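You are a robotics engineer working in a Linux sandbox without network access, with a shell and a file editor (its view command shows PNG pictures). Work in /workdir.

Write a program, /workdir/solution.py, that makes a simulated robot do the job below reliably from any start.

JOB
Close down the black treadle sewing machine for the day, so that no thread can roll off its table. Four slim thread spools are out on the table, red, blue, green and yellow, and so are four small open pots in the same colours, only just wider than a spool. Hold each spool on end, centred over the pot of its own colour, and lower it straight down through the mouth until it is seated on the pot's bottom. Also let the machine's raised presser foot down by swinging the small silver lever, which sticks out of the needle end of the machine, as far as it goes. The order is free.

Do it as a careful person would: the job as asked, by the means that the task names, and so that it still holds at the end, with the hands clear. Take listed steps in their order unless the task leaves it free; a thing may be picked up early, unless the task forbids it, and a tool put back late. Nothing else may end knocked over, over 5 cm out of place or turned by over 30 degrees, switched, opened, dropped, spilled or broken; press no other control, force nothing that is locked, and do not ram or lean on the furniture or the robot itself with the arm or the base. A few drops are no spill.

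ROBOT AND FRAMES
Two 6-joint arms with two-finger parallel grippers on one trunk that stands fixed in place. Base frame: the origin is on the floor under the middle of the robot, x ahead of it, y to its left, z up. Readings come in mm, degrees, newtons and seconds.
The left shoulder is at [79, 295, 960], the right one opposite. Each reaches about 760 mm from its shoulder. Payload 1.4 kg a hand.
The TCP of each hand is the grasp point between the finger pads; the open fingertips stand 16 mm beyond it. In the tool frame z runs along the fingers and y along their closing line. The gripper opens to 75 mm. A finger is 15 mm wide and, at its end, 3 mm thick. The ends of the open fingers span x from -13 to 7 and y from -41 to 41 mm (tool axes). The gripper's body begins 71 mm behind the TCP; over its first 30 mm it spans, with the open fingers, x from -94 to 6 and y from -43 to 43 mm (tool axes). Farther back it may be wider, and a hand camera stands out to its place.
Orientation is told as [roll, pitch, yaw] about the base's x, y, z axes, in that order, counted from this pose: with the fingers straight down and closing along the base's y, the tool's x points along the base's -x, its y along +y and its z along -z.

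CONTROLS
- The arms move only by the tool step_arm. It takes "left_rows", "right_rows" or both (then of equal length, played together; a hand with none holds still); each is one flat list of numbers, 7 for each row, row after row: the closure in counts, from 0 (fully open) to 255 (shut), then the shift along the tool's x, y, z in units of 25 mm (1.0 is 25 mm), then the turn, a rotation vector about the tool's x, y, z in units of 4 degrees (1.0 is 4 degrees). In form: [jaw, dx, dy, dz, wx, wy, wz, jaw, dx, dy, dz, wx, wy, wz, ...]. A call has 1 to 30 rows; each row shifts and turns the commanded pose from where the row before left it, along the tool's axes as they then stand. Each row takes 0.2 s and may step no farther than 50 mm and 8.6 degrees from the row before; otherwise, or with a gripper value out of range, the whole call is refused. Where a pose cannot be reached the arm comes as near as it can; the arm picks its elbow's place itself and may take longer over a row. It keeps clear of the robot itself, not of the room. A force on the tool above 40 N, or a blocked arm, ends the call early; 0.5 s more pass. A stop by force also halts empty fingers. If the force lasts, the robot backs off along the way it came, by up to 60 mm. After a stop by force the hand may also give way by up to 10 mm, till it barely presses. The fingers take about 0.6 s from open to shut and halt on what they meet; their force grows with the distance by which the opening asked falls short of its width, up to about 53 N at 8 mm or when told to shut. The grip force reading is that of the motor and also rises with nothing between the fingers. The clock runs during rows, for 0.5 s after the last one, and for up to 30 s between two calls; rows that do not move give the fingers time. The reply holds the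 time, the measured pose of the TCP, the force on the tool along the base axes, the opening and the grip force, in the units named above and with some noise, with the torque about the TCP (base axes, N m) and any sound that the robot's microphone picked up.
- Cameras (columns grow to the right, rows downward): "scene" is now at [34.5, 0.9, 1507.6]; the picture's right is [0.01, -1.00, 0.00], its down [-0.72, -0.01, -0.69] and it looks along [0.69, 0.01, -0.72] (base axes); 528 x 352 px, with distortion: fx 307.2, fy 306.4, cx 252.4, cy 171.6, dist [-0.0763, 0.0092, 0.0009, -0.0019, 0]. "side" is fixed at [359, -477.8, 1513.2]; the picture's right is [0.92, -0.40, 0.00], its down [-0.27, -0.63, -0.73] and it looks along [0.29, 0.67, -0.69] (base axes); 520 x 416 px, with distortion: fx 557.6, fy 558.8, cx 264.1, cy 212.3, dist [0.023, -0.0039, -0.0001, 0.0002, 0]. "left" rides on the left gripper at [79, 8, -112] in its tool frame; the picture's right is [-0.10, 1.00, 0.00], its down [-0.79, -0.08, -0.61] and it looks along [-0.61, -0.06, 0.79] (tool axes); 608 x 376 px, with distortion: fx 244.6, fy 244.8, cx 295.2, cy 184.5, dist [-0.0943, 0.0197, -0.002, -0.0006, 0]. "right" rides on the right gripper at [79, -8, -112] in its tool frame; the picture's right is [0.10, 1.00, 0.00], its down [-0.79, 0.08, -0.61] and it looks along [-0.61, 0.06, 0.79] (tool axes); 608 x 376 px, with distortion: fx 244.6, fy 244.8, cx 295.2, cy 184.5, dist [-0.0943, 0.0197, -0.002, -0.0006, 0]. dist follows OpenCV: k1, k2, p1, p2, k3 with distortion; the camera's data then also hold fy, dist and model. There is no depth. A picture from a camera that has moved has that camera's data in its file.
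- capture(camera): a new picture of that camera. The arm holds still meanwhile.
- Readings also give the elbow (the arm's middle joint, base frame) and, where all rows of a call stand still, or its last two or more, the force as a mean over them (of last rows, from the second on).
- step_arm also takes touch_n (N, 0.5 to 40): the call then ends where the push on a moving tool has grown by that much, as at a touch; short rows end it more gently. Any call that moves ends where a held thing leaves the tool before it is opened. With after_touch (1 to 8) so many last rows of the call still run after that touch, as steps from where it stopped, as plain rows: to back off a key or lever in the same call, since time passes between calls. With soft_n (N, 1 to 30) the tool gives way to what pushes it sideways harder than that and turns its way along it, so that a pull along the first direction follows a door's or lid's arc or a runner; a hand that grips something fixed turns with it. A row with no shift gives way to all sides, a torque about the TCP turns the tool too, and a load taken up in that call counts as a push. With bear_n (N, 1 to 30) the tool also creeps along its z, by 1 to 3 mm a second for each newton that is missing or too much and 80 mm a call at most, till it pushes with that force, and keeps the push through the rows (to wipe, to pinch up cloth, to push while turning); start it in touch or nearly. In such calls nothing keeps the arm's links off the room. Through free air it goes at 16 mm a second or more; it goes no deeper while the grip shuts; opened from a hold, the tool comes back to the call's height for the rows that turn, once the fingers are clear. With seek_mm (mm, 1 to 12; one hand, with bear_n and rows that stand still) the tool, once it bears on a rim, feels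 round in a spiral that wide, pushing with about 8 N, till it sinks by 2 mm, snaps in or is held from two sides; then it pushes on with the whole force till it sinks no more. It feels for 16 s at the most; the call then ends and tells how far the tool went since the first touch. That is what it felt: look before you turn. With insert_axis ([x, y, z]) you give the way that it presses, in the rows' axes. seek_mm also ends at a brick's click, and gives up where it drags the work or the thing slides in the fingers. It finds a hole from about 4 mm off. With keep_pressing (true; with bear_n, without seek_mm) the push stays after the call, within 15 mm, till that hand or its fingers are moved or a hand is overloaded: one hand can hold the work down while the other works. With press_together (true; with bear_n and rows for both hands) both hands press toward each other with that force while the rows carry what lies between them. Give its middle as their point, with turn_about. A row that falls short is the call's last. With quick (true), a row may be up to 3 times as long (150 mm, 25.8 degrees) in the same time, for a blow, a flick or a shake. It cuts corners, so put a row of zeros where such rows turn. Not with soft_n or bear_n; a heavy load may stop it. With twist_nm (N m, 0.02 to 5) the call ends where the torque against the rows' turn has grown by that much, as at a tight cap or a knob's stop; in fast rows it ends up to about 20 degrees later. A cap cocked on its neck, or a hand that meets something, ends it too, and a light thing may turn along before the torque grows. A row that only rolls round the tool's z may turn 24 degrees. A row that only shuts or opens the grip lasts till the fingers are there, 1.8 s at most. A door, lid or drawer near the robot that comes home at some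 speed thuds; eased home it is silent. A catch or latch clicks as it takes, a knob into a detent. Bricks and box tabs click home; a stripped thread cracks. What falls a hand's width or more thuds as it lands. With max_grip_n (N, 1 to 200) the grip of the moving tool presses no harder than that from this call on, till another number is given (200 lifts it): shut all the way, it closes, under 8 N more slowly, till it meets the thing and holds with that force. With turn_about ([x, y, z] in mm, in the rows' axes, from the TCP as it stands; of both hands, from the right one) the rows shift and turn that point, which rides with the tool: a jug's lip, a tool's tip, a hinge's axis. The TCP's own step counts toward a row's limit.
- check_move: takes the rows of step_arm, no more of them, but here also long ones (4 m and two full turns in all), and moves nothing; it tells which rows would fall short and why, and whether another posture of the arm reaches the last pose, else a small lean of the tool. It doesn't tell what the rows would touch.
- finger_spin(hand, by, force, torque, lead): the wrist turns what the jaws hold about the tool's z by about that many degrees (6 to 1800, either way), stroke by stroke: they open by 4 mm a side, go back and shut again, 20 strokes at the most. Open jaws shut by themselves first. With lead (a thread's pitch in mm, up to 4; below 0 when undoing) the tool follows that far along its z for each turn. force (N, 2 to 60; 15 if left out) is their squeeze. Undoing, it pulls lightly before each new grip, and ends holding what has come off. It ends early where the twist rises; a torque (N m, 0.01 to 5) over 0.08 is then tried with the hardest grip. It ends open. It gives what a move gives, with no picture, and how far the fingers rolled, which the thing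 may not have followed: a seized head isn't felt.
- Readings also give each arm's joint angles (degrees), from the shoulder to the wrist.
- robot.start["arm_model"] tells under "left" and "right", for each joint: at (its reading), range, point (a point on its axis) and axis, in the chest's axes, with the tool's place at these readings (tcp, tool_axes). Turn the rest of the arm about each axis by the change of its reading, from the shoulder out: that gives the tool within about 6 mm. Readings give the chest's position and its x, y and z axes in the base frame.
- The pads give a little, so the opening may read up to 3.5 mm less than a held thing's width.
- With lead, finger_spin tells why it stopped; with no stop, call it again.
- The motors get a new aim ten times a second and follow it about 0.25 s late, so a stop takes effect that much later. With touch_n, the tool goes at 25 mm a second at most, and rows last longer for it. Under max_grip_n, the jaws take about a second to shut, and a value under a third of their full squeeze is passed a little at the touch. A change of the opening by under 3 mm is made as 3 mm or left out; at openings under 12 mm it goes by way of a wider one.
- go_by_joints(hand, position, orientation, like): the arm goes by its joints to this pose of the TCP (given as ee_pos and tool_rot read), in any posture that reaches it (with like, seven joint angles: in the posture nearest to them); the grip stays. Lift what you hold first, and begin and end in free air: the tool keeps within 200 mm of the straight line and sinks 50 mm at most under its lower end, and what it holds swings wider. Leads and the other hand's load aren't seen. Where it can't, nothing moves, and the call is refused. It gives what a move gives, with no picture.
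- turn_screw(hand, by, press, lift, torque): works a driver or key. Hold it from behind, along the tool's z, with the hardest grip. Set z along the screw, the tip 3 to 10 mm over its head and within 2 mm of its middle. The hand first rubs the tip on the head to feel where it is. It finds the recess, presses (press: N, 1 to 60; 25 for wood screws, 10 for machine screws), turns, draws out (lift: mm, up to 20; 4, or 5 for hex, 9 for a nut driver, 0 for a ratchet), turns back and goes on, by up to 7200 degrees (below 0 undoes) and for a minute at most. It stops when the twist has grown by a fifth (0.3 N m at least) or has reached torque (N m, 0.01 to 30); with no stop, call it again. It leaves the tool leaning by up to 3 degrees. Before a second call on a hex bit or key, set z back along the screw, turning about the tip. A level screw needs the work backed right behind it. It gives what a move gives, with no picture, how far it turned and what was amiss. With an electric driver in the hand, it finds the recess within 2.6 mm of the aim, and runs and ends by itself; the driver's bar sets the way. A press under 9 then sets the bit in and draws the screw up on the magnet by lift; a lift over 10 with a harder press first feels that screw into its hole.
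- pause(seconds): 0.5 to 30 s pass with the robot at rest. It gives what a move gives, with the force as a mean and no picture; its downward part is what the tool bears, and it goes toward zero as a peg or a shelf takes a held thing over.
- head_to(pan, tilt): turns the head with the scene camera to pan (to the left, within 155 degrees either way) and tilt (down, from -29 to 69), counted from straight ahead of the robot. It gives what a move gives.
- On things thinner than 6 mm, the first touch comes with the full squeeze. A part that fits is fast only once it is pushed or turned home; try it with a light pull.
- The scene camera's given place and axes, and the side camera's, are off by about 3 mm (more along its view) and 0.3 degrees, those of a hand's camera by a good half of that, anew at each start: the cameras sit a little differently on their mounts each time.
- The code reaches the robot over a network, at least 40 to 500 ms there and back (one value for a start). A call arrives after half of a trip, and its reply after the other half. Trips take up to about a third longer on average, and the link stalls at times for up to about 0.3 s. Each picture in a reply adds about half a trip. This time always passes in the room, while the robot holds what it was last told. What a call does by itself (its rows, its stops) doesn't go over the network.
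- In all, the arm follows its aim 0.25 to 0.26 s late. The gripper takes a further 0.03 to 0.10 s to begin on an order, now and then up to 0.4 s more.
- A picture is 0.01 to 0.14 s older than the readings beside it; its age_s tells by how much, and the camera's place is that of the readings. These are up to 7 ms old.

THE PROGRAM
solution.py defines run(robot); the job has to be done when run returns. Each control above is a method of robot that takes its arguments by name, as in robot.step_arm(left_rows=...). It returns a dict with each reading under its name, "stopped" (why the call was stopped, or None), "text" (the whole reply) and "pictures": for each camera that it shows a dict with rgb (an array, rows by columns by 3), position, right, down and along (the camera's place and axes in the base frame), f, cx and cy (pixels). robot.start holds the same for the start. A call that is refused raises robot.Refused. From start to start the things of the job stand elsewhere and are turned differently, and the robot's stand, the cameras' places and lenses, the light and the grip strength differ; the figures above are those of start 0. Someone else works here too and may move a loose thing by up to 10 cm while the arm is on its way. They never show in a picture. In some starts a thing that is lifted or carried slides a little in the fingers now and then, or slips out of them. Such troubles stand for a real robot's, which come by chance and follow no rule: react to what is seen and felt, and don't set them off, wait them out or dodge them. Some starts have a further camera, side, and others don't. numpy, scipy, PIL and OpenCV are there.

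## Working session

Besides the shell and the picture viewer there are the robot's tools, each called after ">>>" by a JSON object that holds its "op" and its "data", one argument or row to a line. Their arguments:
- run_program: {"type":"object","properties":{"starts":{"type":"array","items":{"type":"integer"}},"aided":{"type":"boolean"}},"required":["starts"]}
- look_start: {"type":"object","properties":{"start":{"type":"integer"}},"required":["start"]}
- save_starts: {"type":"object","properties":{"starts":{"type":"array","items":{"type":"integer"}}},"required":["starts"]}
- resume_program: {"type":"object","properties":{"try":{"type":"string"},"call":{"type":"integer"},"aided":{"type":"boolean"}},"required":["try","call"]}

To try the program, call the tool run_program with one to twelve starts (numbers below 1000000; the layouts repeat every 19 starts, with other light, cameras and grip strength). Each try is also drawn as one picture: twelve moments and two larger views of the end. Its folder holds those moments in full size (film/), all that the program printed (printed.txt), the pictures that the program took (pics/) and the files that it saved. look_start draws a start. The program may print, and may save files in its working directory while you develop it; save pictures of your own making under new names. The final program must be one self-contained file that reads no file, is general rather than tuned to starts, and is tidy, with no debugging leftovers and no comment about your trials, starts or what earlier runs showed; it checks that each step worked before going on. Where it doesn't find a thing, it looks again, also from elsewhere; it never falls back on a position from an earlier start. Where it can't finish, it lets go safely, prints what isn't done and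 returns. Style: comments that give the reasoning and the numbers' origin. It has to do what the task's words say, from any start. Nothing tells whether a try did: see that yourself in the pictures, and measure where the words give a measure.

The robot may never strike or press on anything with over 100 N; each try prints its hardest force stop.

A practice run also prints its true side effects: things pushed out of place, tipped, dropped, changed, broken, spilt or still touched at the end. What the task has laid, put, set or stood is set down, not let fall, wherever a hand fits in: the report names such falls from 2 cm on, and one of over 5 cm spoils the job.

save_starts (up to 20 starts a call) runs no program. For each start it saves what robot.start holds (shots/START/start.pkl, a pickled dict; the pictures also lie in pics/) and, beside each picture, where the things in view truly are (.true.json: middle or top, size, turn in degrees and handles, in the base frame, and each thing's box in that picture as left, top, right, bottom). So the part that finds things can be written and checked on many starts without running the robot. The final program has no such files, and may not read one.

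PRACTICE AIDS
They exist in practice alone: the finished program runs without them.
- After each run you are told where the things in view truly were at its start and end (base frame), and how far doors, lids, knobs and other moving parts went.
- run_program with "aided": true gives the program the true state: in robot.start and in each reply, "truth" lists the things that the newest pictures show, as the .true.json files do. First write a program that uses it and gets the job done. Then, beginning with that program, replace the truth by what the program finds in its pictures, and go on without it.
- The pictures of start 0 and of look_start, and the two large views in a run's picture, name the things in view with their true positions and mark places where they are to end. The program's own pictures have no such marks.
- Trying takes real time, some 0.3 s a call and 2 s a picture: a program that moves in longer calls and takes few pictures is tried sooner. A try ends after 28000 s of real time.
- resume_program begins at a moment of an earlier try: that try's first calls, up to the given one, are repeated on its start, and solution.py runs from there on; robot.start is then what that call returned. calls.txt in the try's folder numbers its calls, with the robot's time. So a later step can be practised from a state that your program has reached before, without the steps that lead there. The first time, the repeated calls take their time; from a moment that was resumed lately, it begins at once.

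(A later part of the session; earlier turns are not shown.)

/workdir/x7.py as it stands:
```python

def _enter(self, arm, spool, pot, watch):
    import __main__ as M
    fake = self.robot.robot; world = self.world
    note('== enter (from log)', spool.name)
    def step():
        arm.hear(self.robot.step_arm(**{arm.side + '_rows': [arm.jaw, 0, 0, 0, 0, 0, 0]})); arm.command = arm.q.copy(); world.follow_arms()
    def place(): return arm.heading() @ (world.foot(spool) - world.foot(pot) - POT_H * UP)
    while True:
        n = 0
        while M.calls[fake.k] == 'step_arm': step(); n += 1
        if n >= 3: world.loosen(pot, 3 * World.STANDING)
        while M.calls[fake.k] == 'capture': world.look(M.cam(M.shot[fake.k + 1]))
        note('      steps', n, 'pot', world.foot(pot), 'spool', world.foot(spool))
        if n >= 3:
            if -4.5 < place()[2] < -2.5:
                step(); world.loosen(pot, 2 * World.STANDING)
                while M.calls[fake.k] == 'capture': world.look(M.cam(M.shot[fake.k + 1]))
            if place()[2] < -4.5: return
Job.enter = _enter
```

```bash
cd /workdir && rm -f replay.txt; OMP_NUM_THREADS=1 timeout 200 python3 rp2.py runs/032_start638049 shots/638049/start.pkl "135" x7.py; ls -la replay.txt; head -n 200 replay.txt | cut -c1-200 | grep -v "^[0-9]* step\|^[0-9]* go_b"
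```

```text
-rw-r--r-- 1 agent agent 85920436 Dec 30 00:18 replay.txt
== clear_hands
== survey
5 head R 0 {'pan': 0, 'tilt': 50} t0 [300.0, -330.0, 1000.0] F [-0.1, -0.1, 0.1] w 75.0 0.1 
7 LOOK scene M80/80 0.0s
8 LOOK scene rs24/24 bs22/22 gs21/22 ys20/23 rp33/33 bp33/33 gp33/33 yp27/31 M80/80 0.1s
   est rs[501.3 103.8 760. ] bs[582.7   1.5 760. ] gs[ 576.  -120.9  760. ] ys[ 566.2 -197.6  760. ] rp[509.2  48.6 760. ] bp[507.5 -16.7 760. ] gp[491.8 -84.  760. ] yp[ 479.3 -211.2  760. ] M [761.5
12 LOOK left bs35/39 gs67/76 ys57/59 bp50/56 gp120/121 yp88/89 M63/64 dcam [ 1.5 -3.7 -0.8  0.3 -0.1 -0.9] 0.3s
== take right yellow spool 11.4 30
17 LOOK right rs68/68 bs62/63 gs53/70 ys65/74 rp92/92 bp109/110 gp125/127 yp66/69 M71/71 dcam [ 4.7 -2.2  1.3  1.3 -1.9  4.1] 0.3s
20 LOOK right bs78/82 gs75/92 ys94/104 rp66/66 bp91/109 gp112/119 M71/72 dcam [ 0.3 -0.  -0.5  0.2  0.   0.1] 0.2s
21 LOOK left bs35/36 gs72/76 ys56/59 bp48/54 gp122/128 yp88/89 M57/59 dcam [ 0.1 -0.5  0.4 -0.  -0.   0. ] 0.2s
23 LOOK right bs82/89 gs90/105 ys94/105 rp23/23 bp68/87 gp132/140 M64/65 dcam [ 0.8  0.1 -0.2  0.   0.   0.1] 0.2s
25 LOOK right bs95/95 gs86/105 ys96/105 bp44/44 gp114/125 yp32/36 M29/29 dcam [ 0.4  0.5 -0.4 -0.  -0.1 -0. ] 0.2s
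26 LOOK left bs36/36 gs72/76 ys39/42 bp48/54 gp124/128 yp85/89 M55/56 dcam [ 0.  -0.3  0.2 -0.  -0.   0. ] 0.2s
29 LOOK right bs80/82 gs93/94 ys94/102 rp52/52 bp96/112 gp90/97 M68/68 dcam [ 0.1 -0.2 -0.2  0.1  0.   0. ] | rel [84.6 -6.9 22.3] tilt [ 0.2 -0.5] inhand [0.2 0.1 1.3] 0.2s
30 LOOK left bs35/36 gs71/76 ys49/51 bp46/54 gp125/128 yp83/89 M56/56 dcam [ 0.1 -0.1  0.1  0.  -0.   0. ] | rel [85.2 -6.9 22.4] tilt [-1.1 -0.5] inhand [0.8 0.1 0.9] 0.2s
== put right yellow spool yellow pot
33 LOOK right rs50/55 bs62/62 gs62/68 ys96/102 rp80/82 bp98/99 gp121/126 yp135/140 M56/56 dcam [-0.3  0.2  0.8 -0.1  0.1 -0.1] | rel [ 1.9  0.2 24.2] tilt [-0.6 -0.3] inhand [0.9 0.  1. ] 0.2s
34 LOOK left bs34/36 gs75/75 ys48/51 bp48/54 gp122/128 yp80/89 M58/58 dcam [-0. -0. -0.  0.  0. -0.] | rel [ 1.8  0.2 23.7] tilt [ 0.2 -0.2] inhand [0.5 0.1 1.5] 0.2s
== enter (from log) yellow spool
36 LOOK right rs54/56 bs64/64 gs69/70 ys82/86 rp72/72 bp99/100 gp127/132 yp111/119 M63/63 dcam [ 0.2  0.1  0.3 -0.1 -0.   0. ] | rel [4.3 0.5 8.3] tilt [-7.   0.1] inhand [0.5 0.1 1.4] 0.2s
37 LOOK left bs30/36 gs75/75 ys39/39 bp44/54 gp123/128 yp72/79 M58/58 dcam [-0.1  0.   0.1  0.   0.1  0. ] | rel [4.  0.5 8.6] tilt [-6.7  0.2] inhand [0.4 0.1 1.3] 0.2s
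      steps 1 pot [ 474.2 -208.3  760. ] spool [ 478.  -206.9  806.6]
41 LOOK right rs49/51 bs65/65 gs61/64 ys73/76 rp66/66 bp96/99 gp131/133 yp64/114 M43/45 dcam [ 0.3 -0.2  0.7 -0.1  0.1  0.1] | rel [ 1.4  1.1 -0.4] tilt [-6.4 -0.5] inhand [0.4 0.1 1.1] 0.2s
42 LOOK left bs34/36 gs73/74 ys27/28 bp46/54 gp125/128 yp71/74 M57/57 dcam [-0.1  0.1  0.1  0.   0.   0. ] | rel [ 1.8  1.1 -0.5] tilt [-6.3 -0.5] inhand [0.4 0.1 1.2] 0.2s
      steps 3 pot [ 477.3 -205.4  760. ] spool [ 478.8 -203.9  797.5]
45 LOOK right rs53/56 bs64/65 gs61/66 ys71/80 rp73/73 bp97/101 gp133/133 yp94/116 M61/61 dcam [-0.5 -0.   0.1  0.1 -0.1 -0.1] | rel [ 2.7 -0.1  4.2] tilt [-6.5  0.1] inhand [0.4 0.1 1. ] 0.2s
46 LOOK left bs36/36 gs74/74 ys32/34 bp42/49 gp125/128 yp74/76 M57/57 dcam [-0.1  0.   0.1  0.   0.   0. ] | rel [ 2.8 -0.1  4.1] tilt [-6.4  0.1] inhand [0.4 0.1 1. ] 0.2s
      steps 2 pot [ 476.5 -205.3  760. ] spool [ 479.3 -204.7  802.1]
50 LOOK right rs57/60 bs65/65 gs63/64 ys68/74 rp66/66 bp100/101 gp133/134 yp108/114 M43/44 dcam [-0.   0.3  0.4 -0.1 -0.1  0.1] | rel [ 1.6  0.6 -0.5] tilt [-6.9  0. ] inhand [0.4 0.1 1. ] 0.2s
51 LOOK left bs35/36 gs74/74 ys27/29 bp39/49 gp125/128 yp74/74 M57/58 dcam [-0.1  0.   0.1  0.   0.   0. ] | rel [ 1.5  0.7 -0.5] tilt [-6.7  0. ] inhand [0.3 0.1 1.1] 0.2s
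      steps 3 pot [ 478.5 -203.3  760. ] spool [ 479.8 -202.3  797.5]
54 LOOK right rs46/49 bs64/64 gs65/67 ys74/82 rp81/81 bp96/98 gp134/134 yp112/118 M62/62 dcam [ 0.3 -0.2 -0.1  0.1  0.3  0.1] | rel [3.1 1.4 6.2] tilt [-6.8 -0.3] inhand [0.3 0.2 0.9] 0.2s
55 LOOK left bs32/36 gs73/74 ys35/36 bp39/49 gp125/128 yp77/78 M58/58 dcam [-0.1 -0.   0.1 -0.   0.   0. ] | rel [3.4 1.4 6.1] tilt [-7.  -0.3] inhand [0.3 0.2 1. ] 0.2s
      steps 2 pot [ 478.4 -203.2  760. ] spool [ 481.4 -201.   804.1]
57 LOOK right rs50/53 bs64/64 gs61/62 ys64/73 rp67/67 bp97/98 gp131/132 yp108/113 M54/54 dcam [ 0.  -0.   0.1  0.  -0.1 -0. ] | rel [-0.4  0.5  2.6] tilt [-6.3  0.2] inhand [0.3 0.2 0.9] 0.2s
58 LOOK left bs31/36 gs74/74 ys31/32 bp37/49 gp125/128 yp75/76 M58/58 dcam [-0.1 -0.   0.1  0.   0.   0. ] | rel [-0.6  0.5  2.6] tilt [-6.1  0.2] inhand [0.3 0.2 1. ] 0.2s
      steps 1 pot [ 478.4 -203.1  760. ] spool [ 477.8 -202.8  800.6]
60 LOOK right rs48/50 bs64/65 gs65/68 ys75/81 rp69/69 bp98/99 gp134/134 yp115/120 M62/62 dcam [ 0.1  0.1  0.3 -0.1  0.1  0. ] | rel [4.7 1.5 7.5] tilt [-7.2 -0.2] inhand [0.2 0.2 0.8] 0.2s
61 LOOK left bs29/36 gs74/74 ys30/38 bp38/49 gp124/128 yp77/79 M56/58 dcam [-0.1 -0.   0.1  0.   0.   0. ] | rel [4.6 1.5 7.8] tilt [-7.2 -0.2] inhand [0.2 0.2 0.6] 0.2s
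      steps 1 pot [ 478.5 -203.   760. ] spool [ 482.5 -200.5  805.8]
63 LOOK right rs52/54 bs64/64 gs66/68 ys76/83 rp66/66 bp100/101 gp134/134 yp113/120 M62/62 dcam [-0.2  0.   0.   0.  -0.2 -0. ] | rel [4.3 0.9 7.7] tilt [-7.3  0.3] inhand [0.2 0.2 0.7] 0.2s
64 LOOK left bs29/36 gs73/74 ys32/38 bp40/49 gp127/128 yp78/79 M58/58 dcam [-0. -0.  0.  0.  0.  0.] | rel [4.3 0.9 7.9] tilt [-7.4  0.3] inhand [0.2 0.2 0.5] 0.2s
      steps 1 pot [ 478.5 -202.9  760. ] spool [ 482.5 -201.   805.9]
68 LOOK right rs45/50 bs66/66 gs62/66 ys72/76 rp65/65 bp96/99 gp136/137 yp109/114 M43/45 dcam [-0.1  0.2  0.4 -0.1  0.1 -0. ] | rel [2.8 2.  0.6] tilt [-7.8 -0.1] inhand [0.2 0.2 0.5] 0.2s
69 LOOK left bs32/36 gs74/74 ys28/30 bp37/49 gp125/128 yp73/75 M57/57 dcam [-0. -0.  0. -0.  0.  0.] | rel [2.7 2.  0.5] tilt [-7.4 -0. ] inhand [0.  0.2 0.6] 0.2s
      steps 3 pot [ 483.6 -201.   760. ] spool [ 485.7 -198.5  798.5]
72 LOOK right rs45/49 bs64/64 gs64/67 ys74/79 rp73/73 bp96/97 gp134/135 yp107/116 M57/57 dcam [ 0.4 -0.1 -0.2  0.1  0.2  0. ] | rel [0.7 1.3 5.9] tilt [-6.7 -0.1] inhand [-0.   0.2  0.6] 0.2s
73 LOOK left bs33/36 gs74/74 ys36/36 bp39/49 gp124/128 yp75/77 M56/56 dcam [-0. -0.  0. -0.  0.  0.] | rel [1.  1.3 6. ] tilt [-6.9 -0.1] inhand [-0.1  0.2  0.6] 0.2s
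      steps 2 pot [ 483.6 -201.2  760. ] spool [ 484.2 -199.7  804. ]
75 LOOK right rs49/51 bs64/64 gs62/65 ys73/79 rp71/71 bp95/98 gp133/133 yp114/117 M55/55 dcam [-0.1  0.   0.1  0.  -0.1  0. ] | rel [ 0.9 -0.2  6.4] tilt [-6.9  0.7] inhand [-0.1  0.2  0.5] 0.2s
76 LOOK left bs31/36 gs74/74 ys36/36 bp38/49 gp126/128 yp77/78 M56/56 dcam [-0. -0.  0.  0.  0.  0.] | rel [ 0.9 -0.2  6.5] tilt [-6.9  0.7] inhand [-0.2  0.2  0.5] 0.2s
      steps 1 pot [ 483.6 -201.2  760. ] spool [ 484.6 -201.1  804.5]
78 LOOK right rs45/49 bs65/65 gs63/65 ys74/80 rp69/69 bp96/98 gp131/133 yp110/117 M55/55 dcam [-0.1 -0.1  0.   0.  -0.  -0.1] | rel [ 0.9 -0.3  6.7] tilt [-6.9  0.8] inhand [-0.3  0.2  0.4] 0.2s
79 LOOK left bs29/36 gs74/74 ys36/36 bp37/49 gp126/128 yp77/79 M56/56 dcam [-0. -0.  0.  0.  0.  0.] | rel [ 1.  -0.3  6.8] tilt [-7.1  0.8] inhand [-0.3  0.2  0.3] 0.2s
      steps 1 pot [ 483.6 -201.2  760. ] spool [ 484.7 -201.2  804.8]
83 LOOK right rs46/49 bs65/65 gs57/65 ys67/76 rp67/67 bp95/98 gp137/137 yp105/114 M42/42 dcam [ 0.1  0.1  0.2 -0.1  0.   0. ] | rel [1.8 0.6 0.6] tilt [-7.1  0.5] inhand [-0.3  0.2  0.3] 0.2s
84 LOOK left bs33/36 gs75/75 ys28/29 bp37/49 gp125/128 yp72/74 M55/55 dcam [ 0.  0.  0.  0. -0.  0.] | rel [1.8 0.6 0.6] tilt [-7.1  0.5] inhand [-0.3  0.2  0.3] 0.2s
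      steps 3 pot [ 487.9 -200.   760. ] spool [ 489.5 -199.   798.6]
87 LOOK right rs47/49 bs65/65 gs68/70 ys72/81 rp77/78 bp94/98 gp134/137 yp115/120 M55/55 dcam [ 0.3  0.  -0.   0.   0.1  0. ] | rel [4.8 0.6 6.9] tilt [-6.9  0.1] inhand [-0.2  0.3  0.5] 0.2s
88 LOOK left bs30/36 gs76/76 ys36/37 bp38/49 gp127/128 yp77/79 M57/57 dcam [ 0.  0.  0. -0.  0.  0.] | rel [4.7 0.6 7.1] tilt [-7.   0.1] inhand [-0.2  0.3  0.4] 0.2s
      steps 2 pot [ 487.9 -200.1  760. ] spool [ 492.4 -198.4  805.1]
90 LOOK right rs44/47 bs65/65 gs66/70 ys71/80 rp75/75 bp94/99 gp134/137 yp115/120 M55/55 dcam [ 0.1 -0.1 -0.   0.  -0.   0. ] | rel [4.7 0.1 7.2] tilt [-7.   0.3] inhand [-0.1  0.3  0.5] 0.2s
91 LOOK left bs32/36 gs76/76 ys36/37 bp39/49 gp126/128 yp76/79 M55/56 dcam [ 0. -0.  0. -0.  0.  0.] | rel [4.7 0.2 7.2] tilt [-7.1  0.3] inhand [-0.1  0.3  0.4] 0.2s
      steps 1 pot [ 487.9 -200.1  760. ] spool [ 492.5 -198.9  805.2]
95 LOOK right rs48/51 bs66/66 gs61/65 ys71/74 rp73/74 bp94/99 gp136/136 yp106/114 M43/43 dcam [-0.3  0.2  0.2 -0.1 -0.1  0. ] | rel [1.4 0.8 0.2] tilt [-6.6  0.2] inhand [-0.1  0.3  0.4] 0.2s
96 LOOK left bs33/36 gs75/75 ys28/30 bp39/49 gp125/128 yp75/76 M56/56 dcam [0. 0. 0. 0. 0. 0.] | rel [1.4 0.8 0.2] tilt [-6.5  0.2] inhand [-0.1  0.3  0.4] 0.2s
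      steps 3 pot [ 491.2 -199.1  760. ] spool [ 492.3 -198.   798.2]
99 LOOK right rs47/48 bs66/66 gs64/69 ys74/81 rp75/75 bp96/98 gp138/138 yp111/117 M56/56 dcam [ 0.2 -0.3 -0.3  0.1  0.   0.1] | rel [2.9 1.9 5.6] tilt [-6.7 -0.3] inhand [-0.1  0.3  0.4] 0.2s
100 LOOK left bs31/37 gs76/76 ys35/36 bp37/49 gp127/129 yp76/78 M56/56 dcam [-0. -0.  0. -0.  0.  0.] | rel [3.1 2.  5.6] tilt [-6.9 -0.3] inhand [-0.   0.3  0.5] 0.2s
      steps 2 pot [ 491.2 -199.2  760. ] spool [ 493.7 -196.5  803.6]
102 LOOK right rs46/47 bs66/66 gs64/69 ys74/81 rp75/75 bp96/99 gp138/138 yp112/117 M54/54 dcam [-0.2 -0.1 -0.1  0.  -0.1 -0. ] | rel [3.5 1.1 6.7] tilt [-7.1  0.2] inhand [-0.   0.3  0.5] 0.2s
103 LOOK left bs31/37 gs76/76 ys36/36 bp38/49 gp127/129 yp78/78 M56/56 dcam [ 0. -0.  0. -0. -0.  0.] | rel [3.3 1.1 6.8] tilt [-7.   0.3] inhand [-0.1  0.3  0.4] 0.2s
      steps 1 pot [ 491.1 -199.2  760. ] spool [ 494.1 -197.4  804.8]
107 LOOK right rs43/44 bs65/65 gs57/65 ys68/73 rp74/74 bp96/97 gp137/140 yp107/114 M39/39 dcam [ 0.2  0.2  0.2 -0.1  0.1  0. ] | rel [2.9 0.2 0. ] tilt [-6.6  0. ] inhand [-0.1  0.3  0.3] 0.2s
108 LOOK left bs34/36 gs76/76 ys29/30 bp37/48 gp126/128 yp72/75 M56/56 dcam [-0. -0.  0.  0.  0.  0.] | rel [2.6 0.2 0.1] tilt [-6.5  0. ] inhand [-0.   0.3  0.3] 0.2s
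      steps 3 pot [ 493.5 -197.   760. ] spool [ 495.9 -196.2  798.1]
111 LOOK right rs46/47 bs65/65 gs70/72 ys75/82 rp76/76 bp98/99 gp136/139 yp112/118 M57/57 dcam [ 0.1 -0.2 -0.2  0.1  0.  -0. ] | rel [ 3.8 -0.5  7.2] tilt [-6.8  0. ] inhand [-0.   0.3  0.4] 0.2s
112 LOOK left bs29/37 gs76/76 ys32/38 bp38/48 gp125/128 yp79/80 M55/56 dcam [-0. -0.  0. -0. -0. -0.] | rel [ 4.2 -0.5  7.2] tilt [-7.3 -0. ] inhand [0.1 0.3 0.3] 0.2s
      steps 2 pot [ 493.4 -197.1  760. ] spool [ 497.6 -196.7  805.2]
114 LOOK right rs45/45 bs66/66 gs67/70 ys74/81 rp72/72 bp96/98 gp136/138 yp112/119 M53/53 dcam [ 0.   0.1  0.  -0.  -0.   0. ] | rel [ 3.6 -1.3  7.3] tilt [-7.3  0.4] inhand [0.1 0.3 0.4] 0.2s
115 LOOK left bs30/37 gs76/76 ys31/37 bp36/48 gp125/128 yp77/80 M55/56 dcam [-0. -0.  0. -0. -0. -0.] | rel [ 3.8 -1.3  7.4] tilt [-7.6  0.3] inhand [0.1 0.3 0.3] 0.2s
      steps 1 pot [ 493.4 -197.2  760. ] spool [ 497.4 -197.6  805.4]
119 LOOK right rs44/45 bs67/68 gs68/72 ys74/77 rp72/72 bp97/98 gp137/140 yp108/114 M43/43 dcam [-0.1  0.1  0.  -0.  -0.1 -0. ] | rel [ 2.7 -2.   0.4] tilt [-7.7  0.6] inhand [0.1 0.3 0.4] 0.2s
120 LOOK left bs34/36 gs76/76 ys30/30 bp38/49 gp124/128 yp73/76 M56/56 dcam [ 0.1 -0.   0.  -0.  -0.   0. ] | rel [ 2.4 -2.   0.5] tilt [-7.7  0.6] inhand [0.2 0.3 0.3] 0.2s
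      steps 3 pot [ 500.1 -196.   760. ] spool [ 502.8 -197.4  798.5]
123 LOOK right rs46/48 bs68/68 gs72/75 ys72/81 rp72/72 bp101/101 gp138/140 yp112/120 M56/56 dcam [-0.1 -0.  -0.3  0.  -0.2  0. ] | rel [4.7 0.2 7.6] tilt [-6.8  0. ] inhand [0.2 0.3 0.3] 0.2s
124 LOOK left bs34/36 gs76/76 ys34/41 bp39/49 gp124/128 yp78/81 M56/56 dcam [ 0. -0.  0. -0. -0.  0.] | rel [4.3 0.1 7.8] tilt [-6.6  0. ] inhand [0.3 0.3 0.2] 0.2s
      steps 2 pot [ 500. -196.  760.] spool [ 504.2 -194.9  805.8]
128 LOOK right rs43/45 bs67/68 gs68/70 ys62/70 rp73/74 bp98/98 gp136/140 yp109/114 M41/41 dcam [ 0.4  0.2  0.1 -0.1  0.1  0.1] | rel [1.1 0.5 0.1] tilt [-6.  -0.3] inhand [0.2 0.3 0.2] 0.2s
129 LOOK left bs35/36 gs76/76 ys30/30 bp38/49 gp123/128 yp73/75 M54/55 dcam [ 0. -0.  0. -0. -0.  0.] | rel [0.3 0.4 0.3] tilt [-5.7 -0.2] inhand [0.4 0.3 0. ] 0.2s
      steps 3 pot [ 502.6 -195.   760. ] spool [ 502.8 -194.5  798.3]
131 LOOK right rs45/48 bs65/65 gs74/78 ys86/100 rp74/75 bp99/100 gp139/139 yp135/140 M58/58 dcam [ 0.2 -0.5 -0.3  0.1 -0.   0. ] | rel [-0.1  0.3 21.9] tilt [-5.4 -0.3] inhand [0.6 0.2 0.2] 0.2s
132 LOOK left bs35/36 gs76/76 ys46/51 bp40/49 gp126/128 yp89/91 M56/56 dcam [ 0. -0.  0. -0. -0. -0.] | rel [-0.3  0.3 21.8] tilt [-5.1 -0.2] inhand [0.5 0.3 0.3] 0.2s
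133 LOOK scene rs23/23 gs22/22 rp27/27 bp14/14 gp32/33 yp21/23 M19/20 | rel [-0.4  0.3 21.8] tilt [-5.1 -0.2] inhand [0.5 0.3 0.3] 0.1s
      steps 1 pot [ 502.4 -194.9  760. ] spool [ 502.  -194.7  819.8]
      steps 0 pot [ 502.4 -194.9  760. ] spool [ 502.  -194.7  819.8]
      steps 0 pot [ 502.4 -194.9  760. ] spool [ 502.  -194.7  819.8]
      steps 0 pot [ 502.4 -194.9  760. ] spool [ 502.  -194.7  819.8]
      steps 0 pot [ 502.4 -194.9  760. ] spool [ 502.  -194.7  819.8]
      steps 0 pot [ 502.4 -194.9  760. ] spool [ 502.  -194.7  819.8]
      steps 0 pot [ 502.4 -194.9  760. ] spool [ 502.  -194.7  819.8]
      steps 0 pot [ 502.4 -194.9  760. ] spool [ 502.  -194.7  819.8]
      steps 0 pot [ 502.4 -194.9  760. ] spool [ 502.  -194.7  819.8]
      steps 0 pot [ 502.4 -194.9  760. ] spool [ 502.  -194.7  819.8]
      steps 0 pot [ 502.4 -194.9  760. ] spool [ 502.  -194.7  819.8]
      steps 0 pot [ 502.4 -194.9  760. ] spool [ 502.  -194.7  819.8]
      steps 0 pot [ 502.4 -194.9  760. ] spool [ 502.  -194.7  819.8]
      steps 0 pot [ 502.4 -194.9  760. ] spool [ 502.  -194.7  819.8]
      steps 0 pot [ 502.4 -194.9  760. ] spool [ 502.  -194.7  819.8]
      steps 0 pot [ 502.4 -194.9  760. ] spool [ 502.  -194.7  819.8]
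      steps 0 pot [ 502.4 -194.9  760. ] spool [ 502.  -194.7  819.8]
      steps 0 pot [ 502.4 -194.9  760. ] spool [ 502.  -194.7  819.8]
      steps 0 pot [ 502.4 -194.9  760. ] spool [ 502.  -194.7  819.8]
      steps 0 pot [ 502.4 -194.9  760. ] spool [ 502.  -194.7  819.8]
      steps 0 pot [ 502.4 -194.9  760. ] spool [ 502.  -194.7  819.8]
      steps 0 pot [ 502.4 -194.9  760. ] spool [ 502.  -194.7  819.8]
      steps 0 pot [ 502.4 -194.9  760. ] spool [ 502.  -194.7  819.8]
      steps 0 pot [ 502.4 -194.9  760. ] spool [ 502.  -194.7  819.8]
      steps 0 pot [ 502.4 -194.9  760. ] spool [ 502.  -194.7  819.8]
      steps 0 pot [ 502.4 -194.9  760. ] spool [ 502.  -194.7  819.8]
      steps 0 pot [ 502.4 -194.9  760. ] spool [ 502.  -194.7  819.8]
      steps 0 pot [ 502.4 -194.9  760. ] spool [ 502.  -194.7  819.8]
      steps 0 pot [ 502.4 -194.9  760. ] spool [ 502.  -194.7  819.8]
      steps 0 pot [ 502.4 -194.9  760. ] spool [ 502.  -194.7  819.8]
      steps 0 pot [ 502.4 -194.9  760. ] spool [ 502.  -194.7  819.8]
      steps 0 pot [ 502.4 -194.9  760. ] spool [ 502.  -194.7  819.8]
      steps 0 pot [ 502.4 -194.9  760. ] spool [ 502.  -194.7  819.8]
      steps 0 pot [ 502.4 -194.9  760. ] spool [ 502.  -194.7  819.8]
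      steps 0 pot [ 502.4 -194.9  760. ] spool [ 502.  -194.7  819.8]
      steps 0 pot [ 502.4 -194.9  760. ] spool [ 502.  -194.7  819.8]
      steps 0 pot [ 502.4 -194.9  760. ] spool [ 502.  -194.7  819.8]
      steps 0 pot [ 502.4 -194.9  760. ] spool [ 502.  -194.7  819.8]
```

```bash
cd /workdir && rm -f replay.txt
ls src; cat build.sh; cat src/b_*.py | sed -n 1,260p
```

```text
a_geometry.py
b_arm.py
c_picture.py
d_world.py
e_survey.py
f_plan.py
g_job.py
z_dev.py
#!/bin/bash
# build.sh [final | extra.py]
cd /workdir
if [ "$1" = final ]; then cat src/[a-y]_*.py > solution.py; else cat src/[a-z]_*.py $1 > solution.py; fi
python3 -m py_compile solution.py && wc -l solution.py


# ---------------------------------------------------------------------------- the arms
class Arm:
    """Kinematics of one arm, and moves by joint angles as they are read."""

    # Link sizes from robot.start["arm_model"].
    SHOULDER, UPPER, FORE, FORE_RISE, WRIST, HAND, HAND_OFFSET = 20, 264, 245, 60, 74, 166.4, 44
    STIFFNESS = np.array([80, 80, 80, 10, 10, 10.0])  # N m a radian, from torque against lag
    BENT = 28  # with its elbow straighter than this, the arm does not hold still
    JOINTS = [0, 1, 3, 4, 5, 6]  # the readings hold a seventh joint that is not there

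    def __init__(self, robot, side):
        self.robot, self.side = robot, side
        self.sign = 1 if side == "left" else -1
        self.base = np.round(robot.start["chest position"]) + [60, 300 * self.sign, 0]
        self.limits = np.array(robot.start["arm_model"][side]["range"])[self.JOINTS]
        # Friction: a joint comes to rest this far short of its command (moving down, moving
        # up). Measured in small steps, and kept up to date from every free move.
        self.lead = np.array([[-0.26, -1.03, -0.42, -0.38, -0.38, -0.3],
                              [0.26, 0.7, 0.3, 0.42, 0.38, 0.3]])
        self.jaw, self.partner, self.sounds = 0, None, ""
        self.read(robot.start)
        self.command = self.q.copy()
        picture = Picture(robot.start["pictures"][side])
        axes = (inverse(self.fk(self.q)) @ picture.pose)[:3, :3]
        self.mount = frame(picture.lens(self, axes), axes)

    def fk(self, q):
        q = np.radians(q)
        out = np.array([np.cos(q[0]), -self.sign * np.sin(q[0]), 0])
        left = np.array([-out[1], out[0], 0])

        def dipped(angle):
            return np.cos(angle) * out - np.sin(angle) * UP

        dip = q[1] + q[2] - np.pi / 2
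        along, across = dipped(dip + q[3]), dipped(dip + q[3] - np.pi / 2)
        wrist = (self.base + self.SHOULDER * out + self.UPPER * dipped(q[1] - np.pi / 2)
                 + self.FORE * dipped(dip) + self.FORE_RISE * dipped(dip - np.pi / 2)
                 + self.WRIST * along)
        z = np.sin(q[4]) * along - self.sign * np.cos(q[4]) * left
        level = np.sin(q[4]) * left + self.sign * np.cos(q[4]) * along
        y = np.cos(q[5]) * level - self.sign * np.sin(q[5]) * across
        x = -np.cos(q[5]) * across - self.sign * np.sin(q[5]) * level
        return frame(wrist + self.HAND * z + self.HAND_OFFSET * x, np.array([x, y, z]).T)

    def ik(self, pose):
        """Joint angles with the elbow up; beyond its reach the arm is laid straight."""
        x, y, z = pose[:3, :3].T
        wrist = pose[:3, 3] - self.HAND * z - self.HAND_OFFSET * x - self.base
        azimuth = np.arctan2(wrist[1], wrist[0])
        out = np.array([np.cos(azimuth), np.sin(azimuth), 0])
        left = np.array([-out[1], out[0], 0])
        along = unit(z - (z @ left) * left)
        across = (along @ out) * UP - along[2] * out
        level = left * (z @ along) - along * (z @ left)
        reach = wrist - self.WRIST * along - self.SHOULDER * out
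        span, fore = np.linalg.norm(reach), np.hypot(self.FORE, self.FORE_RISE)
        bend = np.arccos(np.clip((span ** 2 - self.UPPER ** 2 - fore ** 2)
                                 / (2 * self.UPPER * fore), -1, 1))
        shoulder = (np.arctan2(reach @ out, reach[2])
                    - np.arctan2(fore * np.sin(bend), self.UPPER + fore * np.cos(bend)))
        elbow = bend + np.arctan2(self.FORE_RISE, self.FORE)
        return np.degrees([
            -self.sign * azimuth, shoulder, elbow,
            np.arctan2(-along[2], along @ out) - shoulder - elbow + np.pi / 2,
            np.pi / 2 + self.sign * np.arcsin(z @ left),
            self.sign * np.arctan2(-y @ across, y @ level)])

    def heading(self):
        """Directions as rows: outward in the plane of the shoulder and elbow, to the left, up."""
        return turn([0, 0, -self.sign * self.q[0]]).T

    def slack(self, q):
        """Degrees left to the nearest joint stop, or to too straight an elbow."""
        return min(*(q - self.limits[:, 0]), *(self.limits[:, 1] - q), (q[2] - self.BENT) / 2)

    def straining(self, q, force):
        """The command under which the TCP, if held at q, pushes with this force."""
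        metres = np.degrees(jacobian(lambda v: self.fk(v)[:3, 3] / 1000, q, range(6))[1])
        return q + np.degrees(force @ metres / self.STIFFNESS)

    def read(self, reply):
        roll, pitch, yaw = reply[self.side + "_tool_rot"]
        axes = turn([0, 0, yaw]) @ turn([0, pitch, 0]) @ turn([roll, 0, 0]) @ FINGERS_DOWN
        # Angles and pose are each rounded to a tenth; together they give the joints more finely.
        pose = frame(reply[self.side + "_ee_pos"], axes)
        q = np.array(reply[self.side + "_joint angles"])[self.JOINTS]
        miss, J = jacobian(lambda v: untwist(inverse(pose) @ self.fk(v)) * np.repeat([0.4, 0.8], 3),
                           q, range(6))
        self.q = q - np.linalg.solve(J.T @ J + np.eye(6), J.T @ miss)
        self.opening = reply[self.side + "_grip_width"]

    def hear(self, reply):
        self.read(reply)
        self.partner.read(reply)
        self.sounds += str(reply.get("heard", ""))
        return reply

    def send(self, aims, **options):
        """Play these joint commands, one a row. Returns why the call was stopped, or None."""
        commands = []
        for start, end in zip([self.command, *aims], aims):  # a row may step 50 mm, 8.6 degrees
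            step = untwist(inverse(self.fk(start)) @ self.fk(end))
            parts = 1 + int(max(np.linalg.norm(step[:3]) / 42, np.linalg.norm(step[3:]) / 7))
            commands += list(np.linspace(start, end, parts + 1)[1:])
        for first in range(0, len(commands), 30):
            rows, last = [], self.fk(self.command)
            for q in commands[first:first + 30]:
                pose = self.fk(q)
                step = untwist(inverse(last) @ pose) / [25, 25, 25, 4, 4, 4]
                rows += [self.jaw] + step.tolist()
                last = pose
            reply = self.hear(self.robot.step_arm(**{self.side + "_rows": rows}, **options))
            if reply["stopped"]:
                self.command = self.q.copy()
                return reply["stopped"]
            self.command = q
        return None

    def follow(self, path, free=True, **options):
        """Go through these joint angles. Each command runs ahead by its joint's friction; that
        lead is put on gently, lest the joint jump, and taken off at the end, lest it creep."""
        path = np.array([self.q] * 2 + list(path) + [path[-1]])
        ways = np.sign(np.diff(path, axis=0, prepend=[self.q]).round(6))
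        for k in range(len(ways) - 2, -1, -1):  # before a joint moves, and after it has stopped
            ways[k] = np.where(ways[k], ways[k], ways[k + 1])
        for k in range(1, len(ways)):
            ways[k] = np.where(ways[k], ways[k], ways[k - 1])
        rest, band = self.lead.mean(axis=0), (self.lead[1] - self.lead[0]) / 2
        commands, share, start = [], np.zeros(6), self.q
        for q, way in zip(path, ways):
            share += np.clip(way - share, -0.5, 0.5)
            commands.append(q + rest + share * band)
        stopped = self.send(commands + [path[-1] + rest], **options)
        if free and not stopped:
            for j in np.flatnonzero(way * (path[-1] - start) > 0.1):
                side = int(way[j] > 0)
                self.lead[side, j] += 0.25 * np.clip(path[-1, j] - self.q[j], -0.4, 0.4)
        return stopped

    def nudged(self, point, way):
        """Joint angles that shift a point of the tool (outward, to the left, up). Each joint that
        moves at all comes to rest a little off, so shoulder and elbow alone work in their plane,
        and the wrist's roll, with its short lever, alone across it."""
        J = jacobian(lambda q: self.heading() @ apply(self.fk(q), point), self.q, (1, 2, 5))[1]
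        return self.q + np.linalg.pinv(J) @ way

    def go(self, pose):
        """Go to a pose as it is read. This also makes the command known exactly."""
        r = pose[:3, :3] @ FINGERS_DOWN
        angles = [np.arctan2(r[2, 1], r[2, 2]), -np.arcsin(r[2, 0]), np.arctan2(r[1, 0], r[0, 0])]
        self.hear(self.robot.go_by_joints(
            hand=self.side, position=pose[:3, 3].tolist(), orientation=np.degrees(angles).tolist(),
            like=np.insert(self.ik(pose), 2, 0).tolist()))
        self.command = self.ik(pose)

    def grip(self, opening, force=None):
        """Set the opening in mm; with a force, shut on what is there (about a second)."""
        self.jaw = int(round(255 * (1 - min(opening, 75) / 75)))
        options = {"max_grip_n": force} if force else {}
        return self.send([self.command] * (7 if force else 3), **options)
```

```bash
cd /workdir && sed -n 1,192p src/g_job.py
```

```text
# ---------------------------------------------------------------------------- the job
GRIP_N = 22  # holds a spool from swinging and does it no harm
CARRY = POT_H + 24  # a spool's foot at this height clears the spools that stand in their pots
PARKED = {"left": frame([250, 480, 1050], hand_axes(20, 30)),  # out of the head's view
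          "right": frame([300, -330, 1000], hand_axes(0, 45))}
HEAD_VIEWS = ((0, 50), (-18, 46), (18, 54), (0, 62))


class Job:
    def __init__(self, robot):
        self.robot = robot
        left, right = Arm(robot, "left"), Arm(robot, "right")
        left.partner, right.partner = right, left
        self.arms = {"left": left, "right": right}
        self.world = World(robot, self.arms)
        self.eyes = []  # the cameras that watch the present step
        self.lever = LEVER_SWING  # as it was last felt
        self.foot_down = False
        self.tries = dict.fromkeys(COLOURS, 0)
        self.in_order = False  # whether the last step left the hands free and everything known

    # ---- moving
    def load(self, arm):
        return next((s for s in self.world.spools.values() if s.holder == arm.side), None)

    def follow(self, arm, path, **options):
        stopped = arm.follow(path, **options)
        self.world.follow_arms()
        spool = self.load(arm)
        if spool and arm.opening < 15:
            spool.lose()
            raise Trouble(f"the {spool.name} has slipped out of the fingers")
        if stopped:
            raise Trouble(f"the {arm.side} arm was {stopped}")

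    def travel(self, arm, goal):
        with contextlib.suppress(self.robot.Refused):  # only mends the rows' slight drift
            arm.go(arm.fk(arm.command))
        self.follow(arm, route(self.world, arm, goal))

    def slide(self, arm, goal, pace=8, **options):
        path = straight_line(self.world, arm, goal, pace)
        if arm.slack(path[-1]) < -4:
            raise Trouble(f"the {arm.side} arm is at the end of its reach")
        self.follow(arm, path, **options)

    def rise(self, arm, height):
        goal = within_reach(self.world, arm, shifted(self.world.tool(arm), height * UP))
        self.follow(arm, straight_line(self.world, arm, goal, 8))

    def settle(self, arm, goal, tolerance, watch, legs=6):
        """Move the TCP to a goal, which every look revises."""
        for _ in range(legs):
            self.slide(arm, goal())
            watch()
            miss = (goal() - self.world.tool(arm))[:3, 3]
            if np.hypot(*miss[:2]) < tolerance and abs(miss[2]) < tolerance:
                return
        raise Trouble(f"the {arm.side} hand stays {np.linalg.norm(miss):.1f} mm off its aim")

    def park(self, arm):
        if not self.world.machine.known:
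            arm.go(PARKED[arm.side])  # the hands begin well above the table
        elif np.linalg.norm((self.world.tool(arm) - PARKED[arm.side])[:3, 3]) > 40:
            self.travel(arm, PARKED[arm.side])

    # ---- looking
    def watch(self, things, names=None):
        """Look with the cameras; each of the things has to be seen by one of them."""
        def unseen():
            seen = set().union(*(self.world.look(name)[0] for name in names or self.eyes))
            return [thing for thing in things if thing not in seen]

        if unseen():
            self.world.look("scene")  # the head may show where it has gone
            for thing in unseen():
                raise Trouble(f"the {thing.name} is not seen where it was")

    def view(self, arm, spots):
        """Look at these spots with a hand's camera, from some way off. Returns whether it could."""
        pose = lookout(self.world, arm, spots, [self.world.tool(arm.partner)])
        if pose is not None:
            self.travel(arm, pose)
            self.world.look(arm.side)
        return pose is not None

    def survey(self):
        """Find the machine and the loose things with the head, turning it if need be."""
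        world = self.world
        for colour, spool in world.spools.items():
            if spool.known and not spool.pot:  # a mistaken place must not outlast its trouble
                spool.lose()
                world.pots[colour].lose()
        for pan, tilt in HEAD_VIEWS:
            self.arms["left"].hear(self.robot.head_to(pan=pan, tilt=tilt))
            if not world.machine.known:
                world.capture("scene")
                pose = find_machine(world)
                if pose is None:
                    continue
                world.place(world.machine, pose, [9, 9, 0, 0, 0, 2.5])
            for thing in world.look("scene")[1] - {world.machine}:
                if not thing.pot:
                    thing.lose()
            if world.jar is None:
                find_jar(world)
            find_things(world)
            world.look("scene")
            if len(world.things) == 8 and world.jar is not None:
                return
        if not world.machine.known:
            raise Trouble("the sewing machine is not to be seen")
        self.arms["left"].hear(self.robot.head_to(pan=HEAD_VIEWS[0][0], tilt=HEAD_VIEWS[0][1]))
        for arm in self.arms.values():
            if len(world.things) < 8:
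                self.search(arm)

    def search(self, arm):
        """Look for what is missing with a hand's camera. A spool may be in its pot already."""
        world = self.world
        lost = [s for s in world.spools.values() if not s.known and world.pots[s.colour].known]
        spots = [world.foot(world.pots[s.colour]) for s in lost]
        if not self.view(arm, spots or [apply(world.pose(world.machine), BARE_TABLE.mean(axis=0))]):
            return
        for spool in lost:
            self.confirm_seated(spool, [arm.side])
        find_things(world)
        world.look(arm.side)
        self.park(arm)

    def confirm_seated(self, spool, names):
        """Do these cameras show the spool standing on its pot's bottom? If not, it is lost."""
        world = self.world
        world.seat(spool)
        seen = set().union(*(world.look(name)[0] for name in names))
        if not ({spool, spool.pot} <= seen and abs(world.foot(spool)[2] - TABLE - POT_FLOOR) < 3):
            spool.lose()
        return spool.known

    def post(self, arm, spots, busy):
        """Set the other hand where its camera watches this arm's work from the side."""
        world, other = self.world, arm.partner
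        pose = lookout(world, other, spots, busy)
        self.eyes = [arm.side, "scene" if pose is None else other.side]
        if pose is None:
            return self.park(other)
        if hand_gap(apply(pose, hull(other)), apply(world.tool(arm), hull(arm))) < 60:
            self.park(arm)
        self.travel(other, pose)
        world.look(other.side)

    # ---- the spools
    def take(self, arm, spool, yaw, pitch):
        world, planned = self.world, self.world.foot(spool)

        def over(height, back=0, most_pitch=90):
            pose = holding(world.foot(spool), yaw, min(pitch, most_pitch))
            return shifted(pose, height * UP - back * unit(pose[:3, 2] * [1, 1, 0]))

        def watch(names=None):
            self.watch([spool], names)
            if np.linalg.norm(world.foot(spool) - planned) > 20:
                raise Trouble(f"the {spool.name} has been moved")
            if gap(world, apply(over(0), hull(arm, OPEN)), [spool]) < 1:
                raise Trouble(f"there is no room round the {spool.name}")

        arm.grip(OPEN)
        # With more pitch than this, the camera would look over the spool from up there.
        self.travel(arm, within_reach(world, arm, over(100, 70, 45)))
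        watch([arm.side])
        # This look has shown the arm's errors, which change what it can reach.
        _, _, pitch, yaw, _ = plan(world, [spool.colour], [arm])
        self.travel(arm, over(55, 10))
        watch()
        self.settle(arm, lambda: over(GRIP_DEPTH + 10), 4.5, lambda: watch([arm.side]))
        self.settle(arm, lambda: over(0), 2.5, watch)
        arm.grip(0, GRIP_N)
        # The pads give up to 3.5 mm, and the spool is 23 to 25 mm across.
        if not 17 < arm.opening < 28:
            raise Trouble(f"the fingers shut to {arm.opening:.0f} mm on the {spool.name}")
        world.attach(spool, arm.side)
        world.loosen(spool, [0.7, 2.5, 0.7, 2, 1, 0])  # the closing pads centre it
        self.rise(arm, CARRY)
        self.watch([spool])

    def upright(self, arm, spool, foot):
        """Pose of the TCP at which the held spool stands upright on this point."""
        held = self.world.pose(spool)
        return frame(foot, turn_onto(held[:3, 2], UP)) @ shifted(self.world.tool(arm), -held[:3, 3])
```

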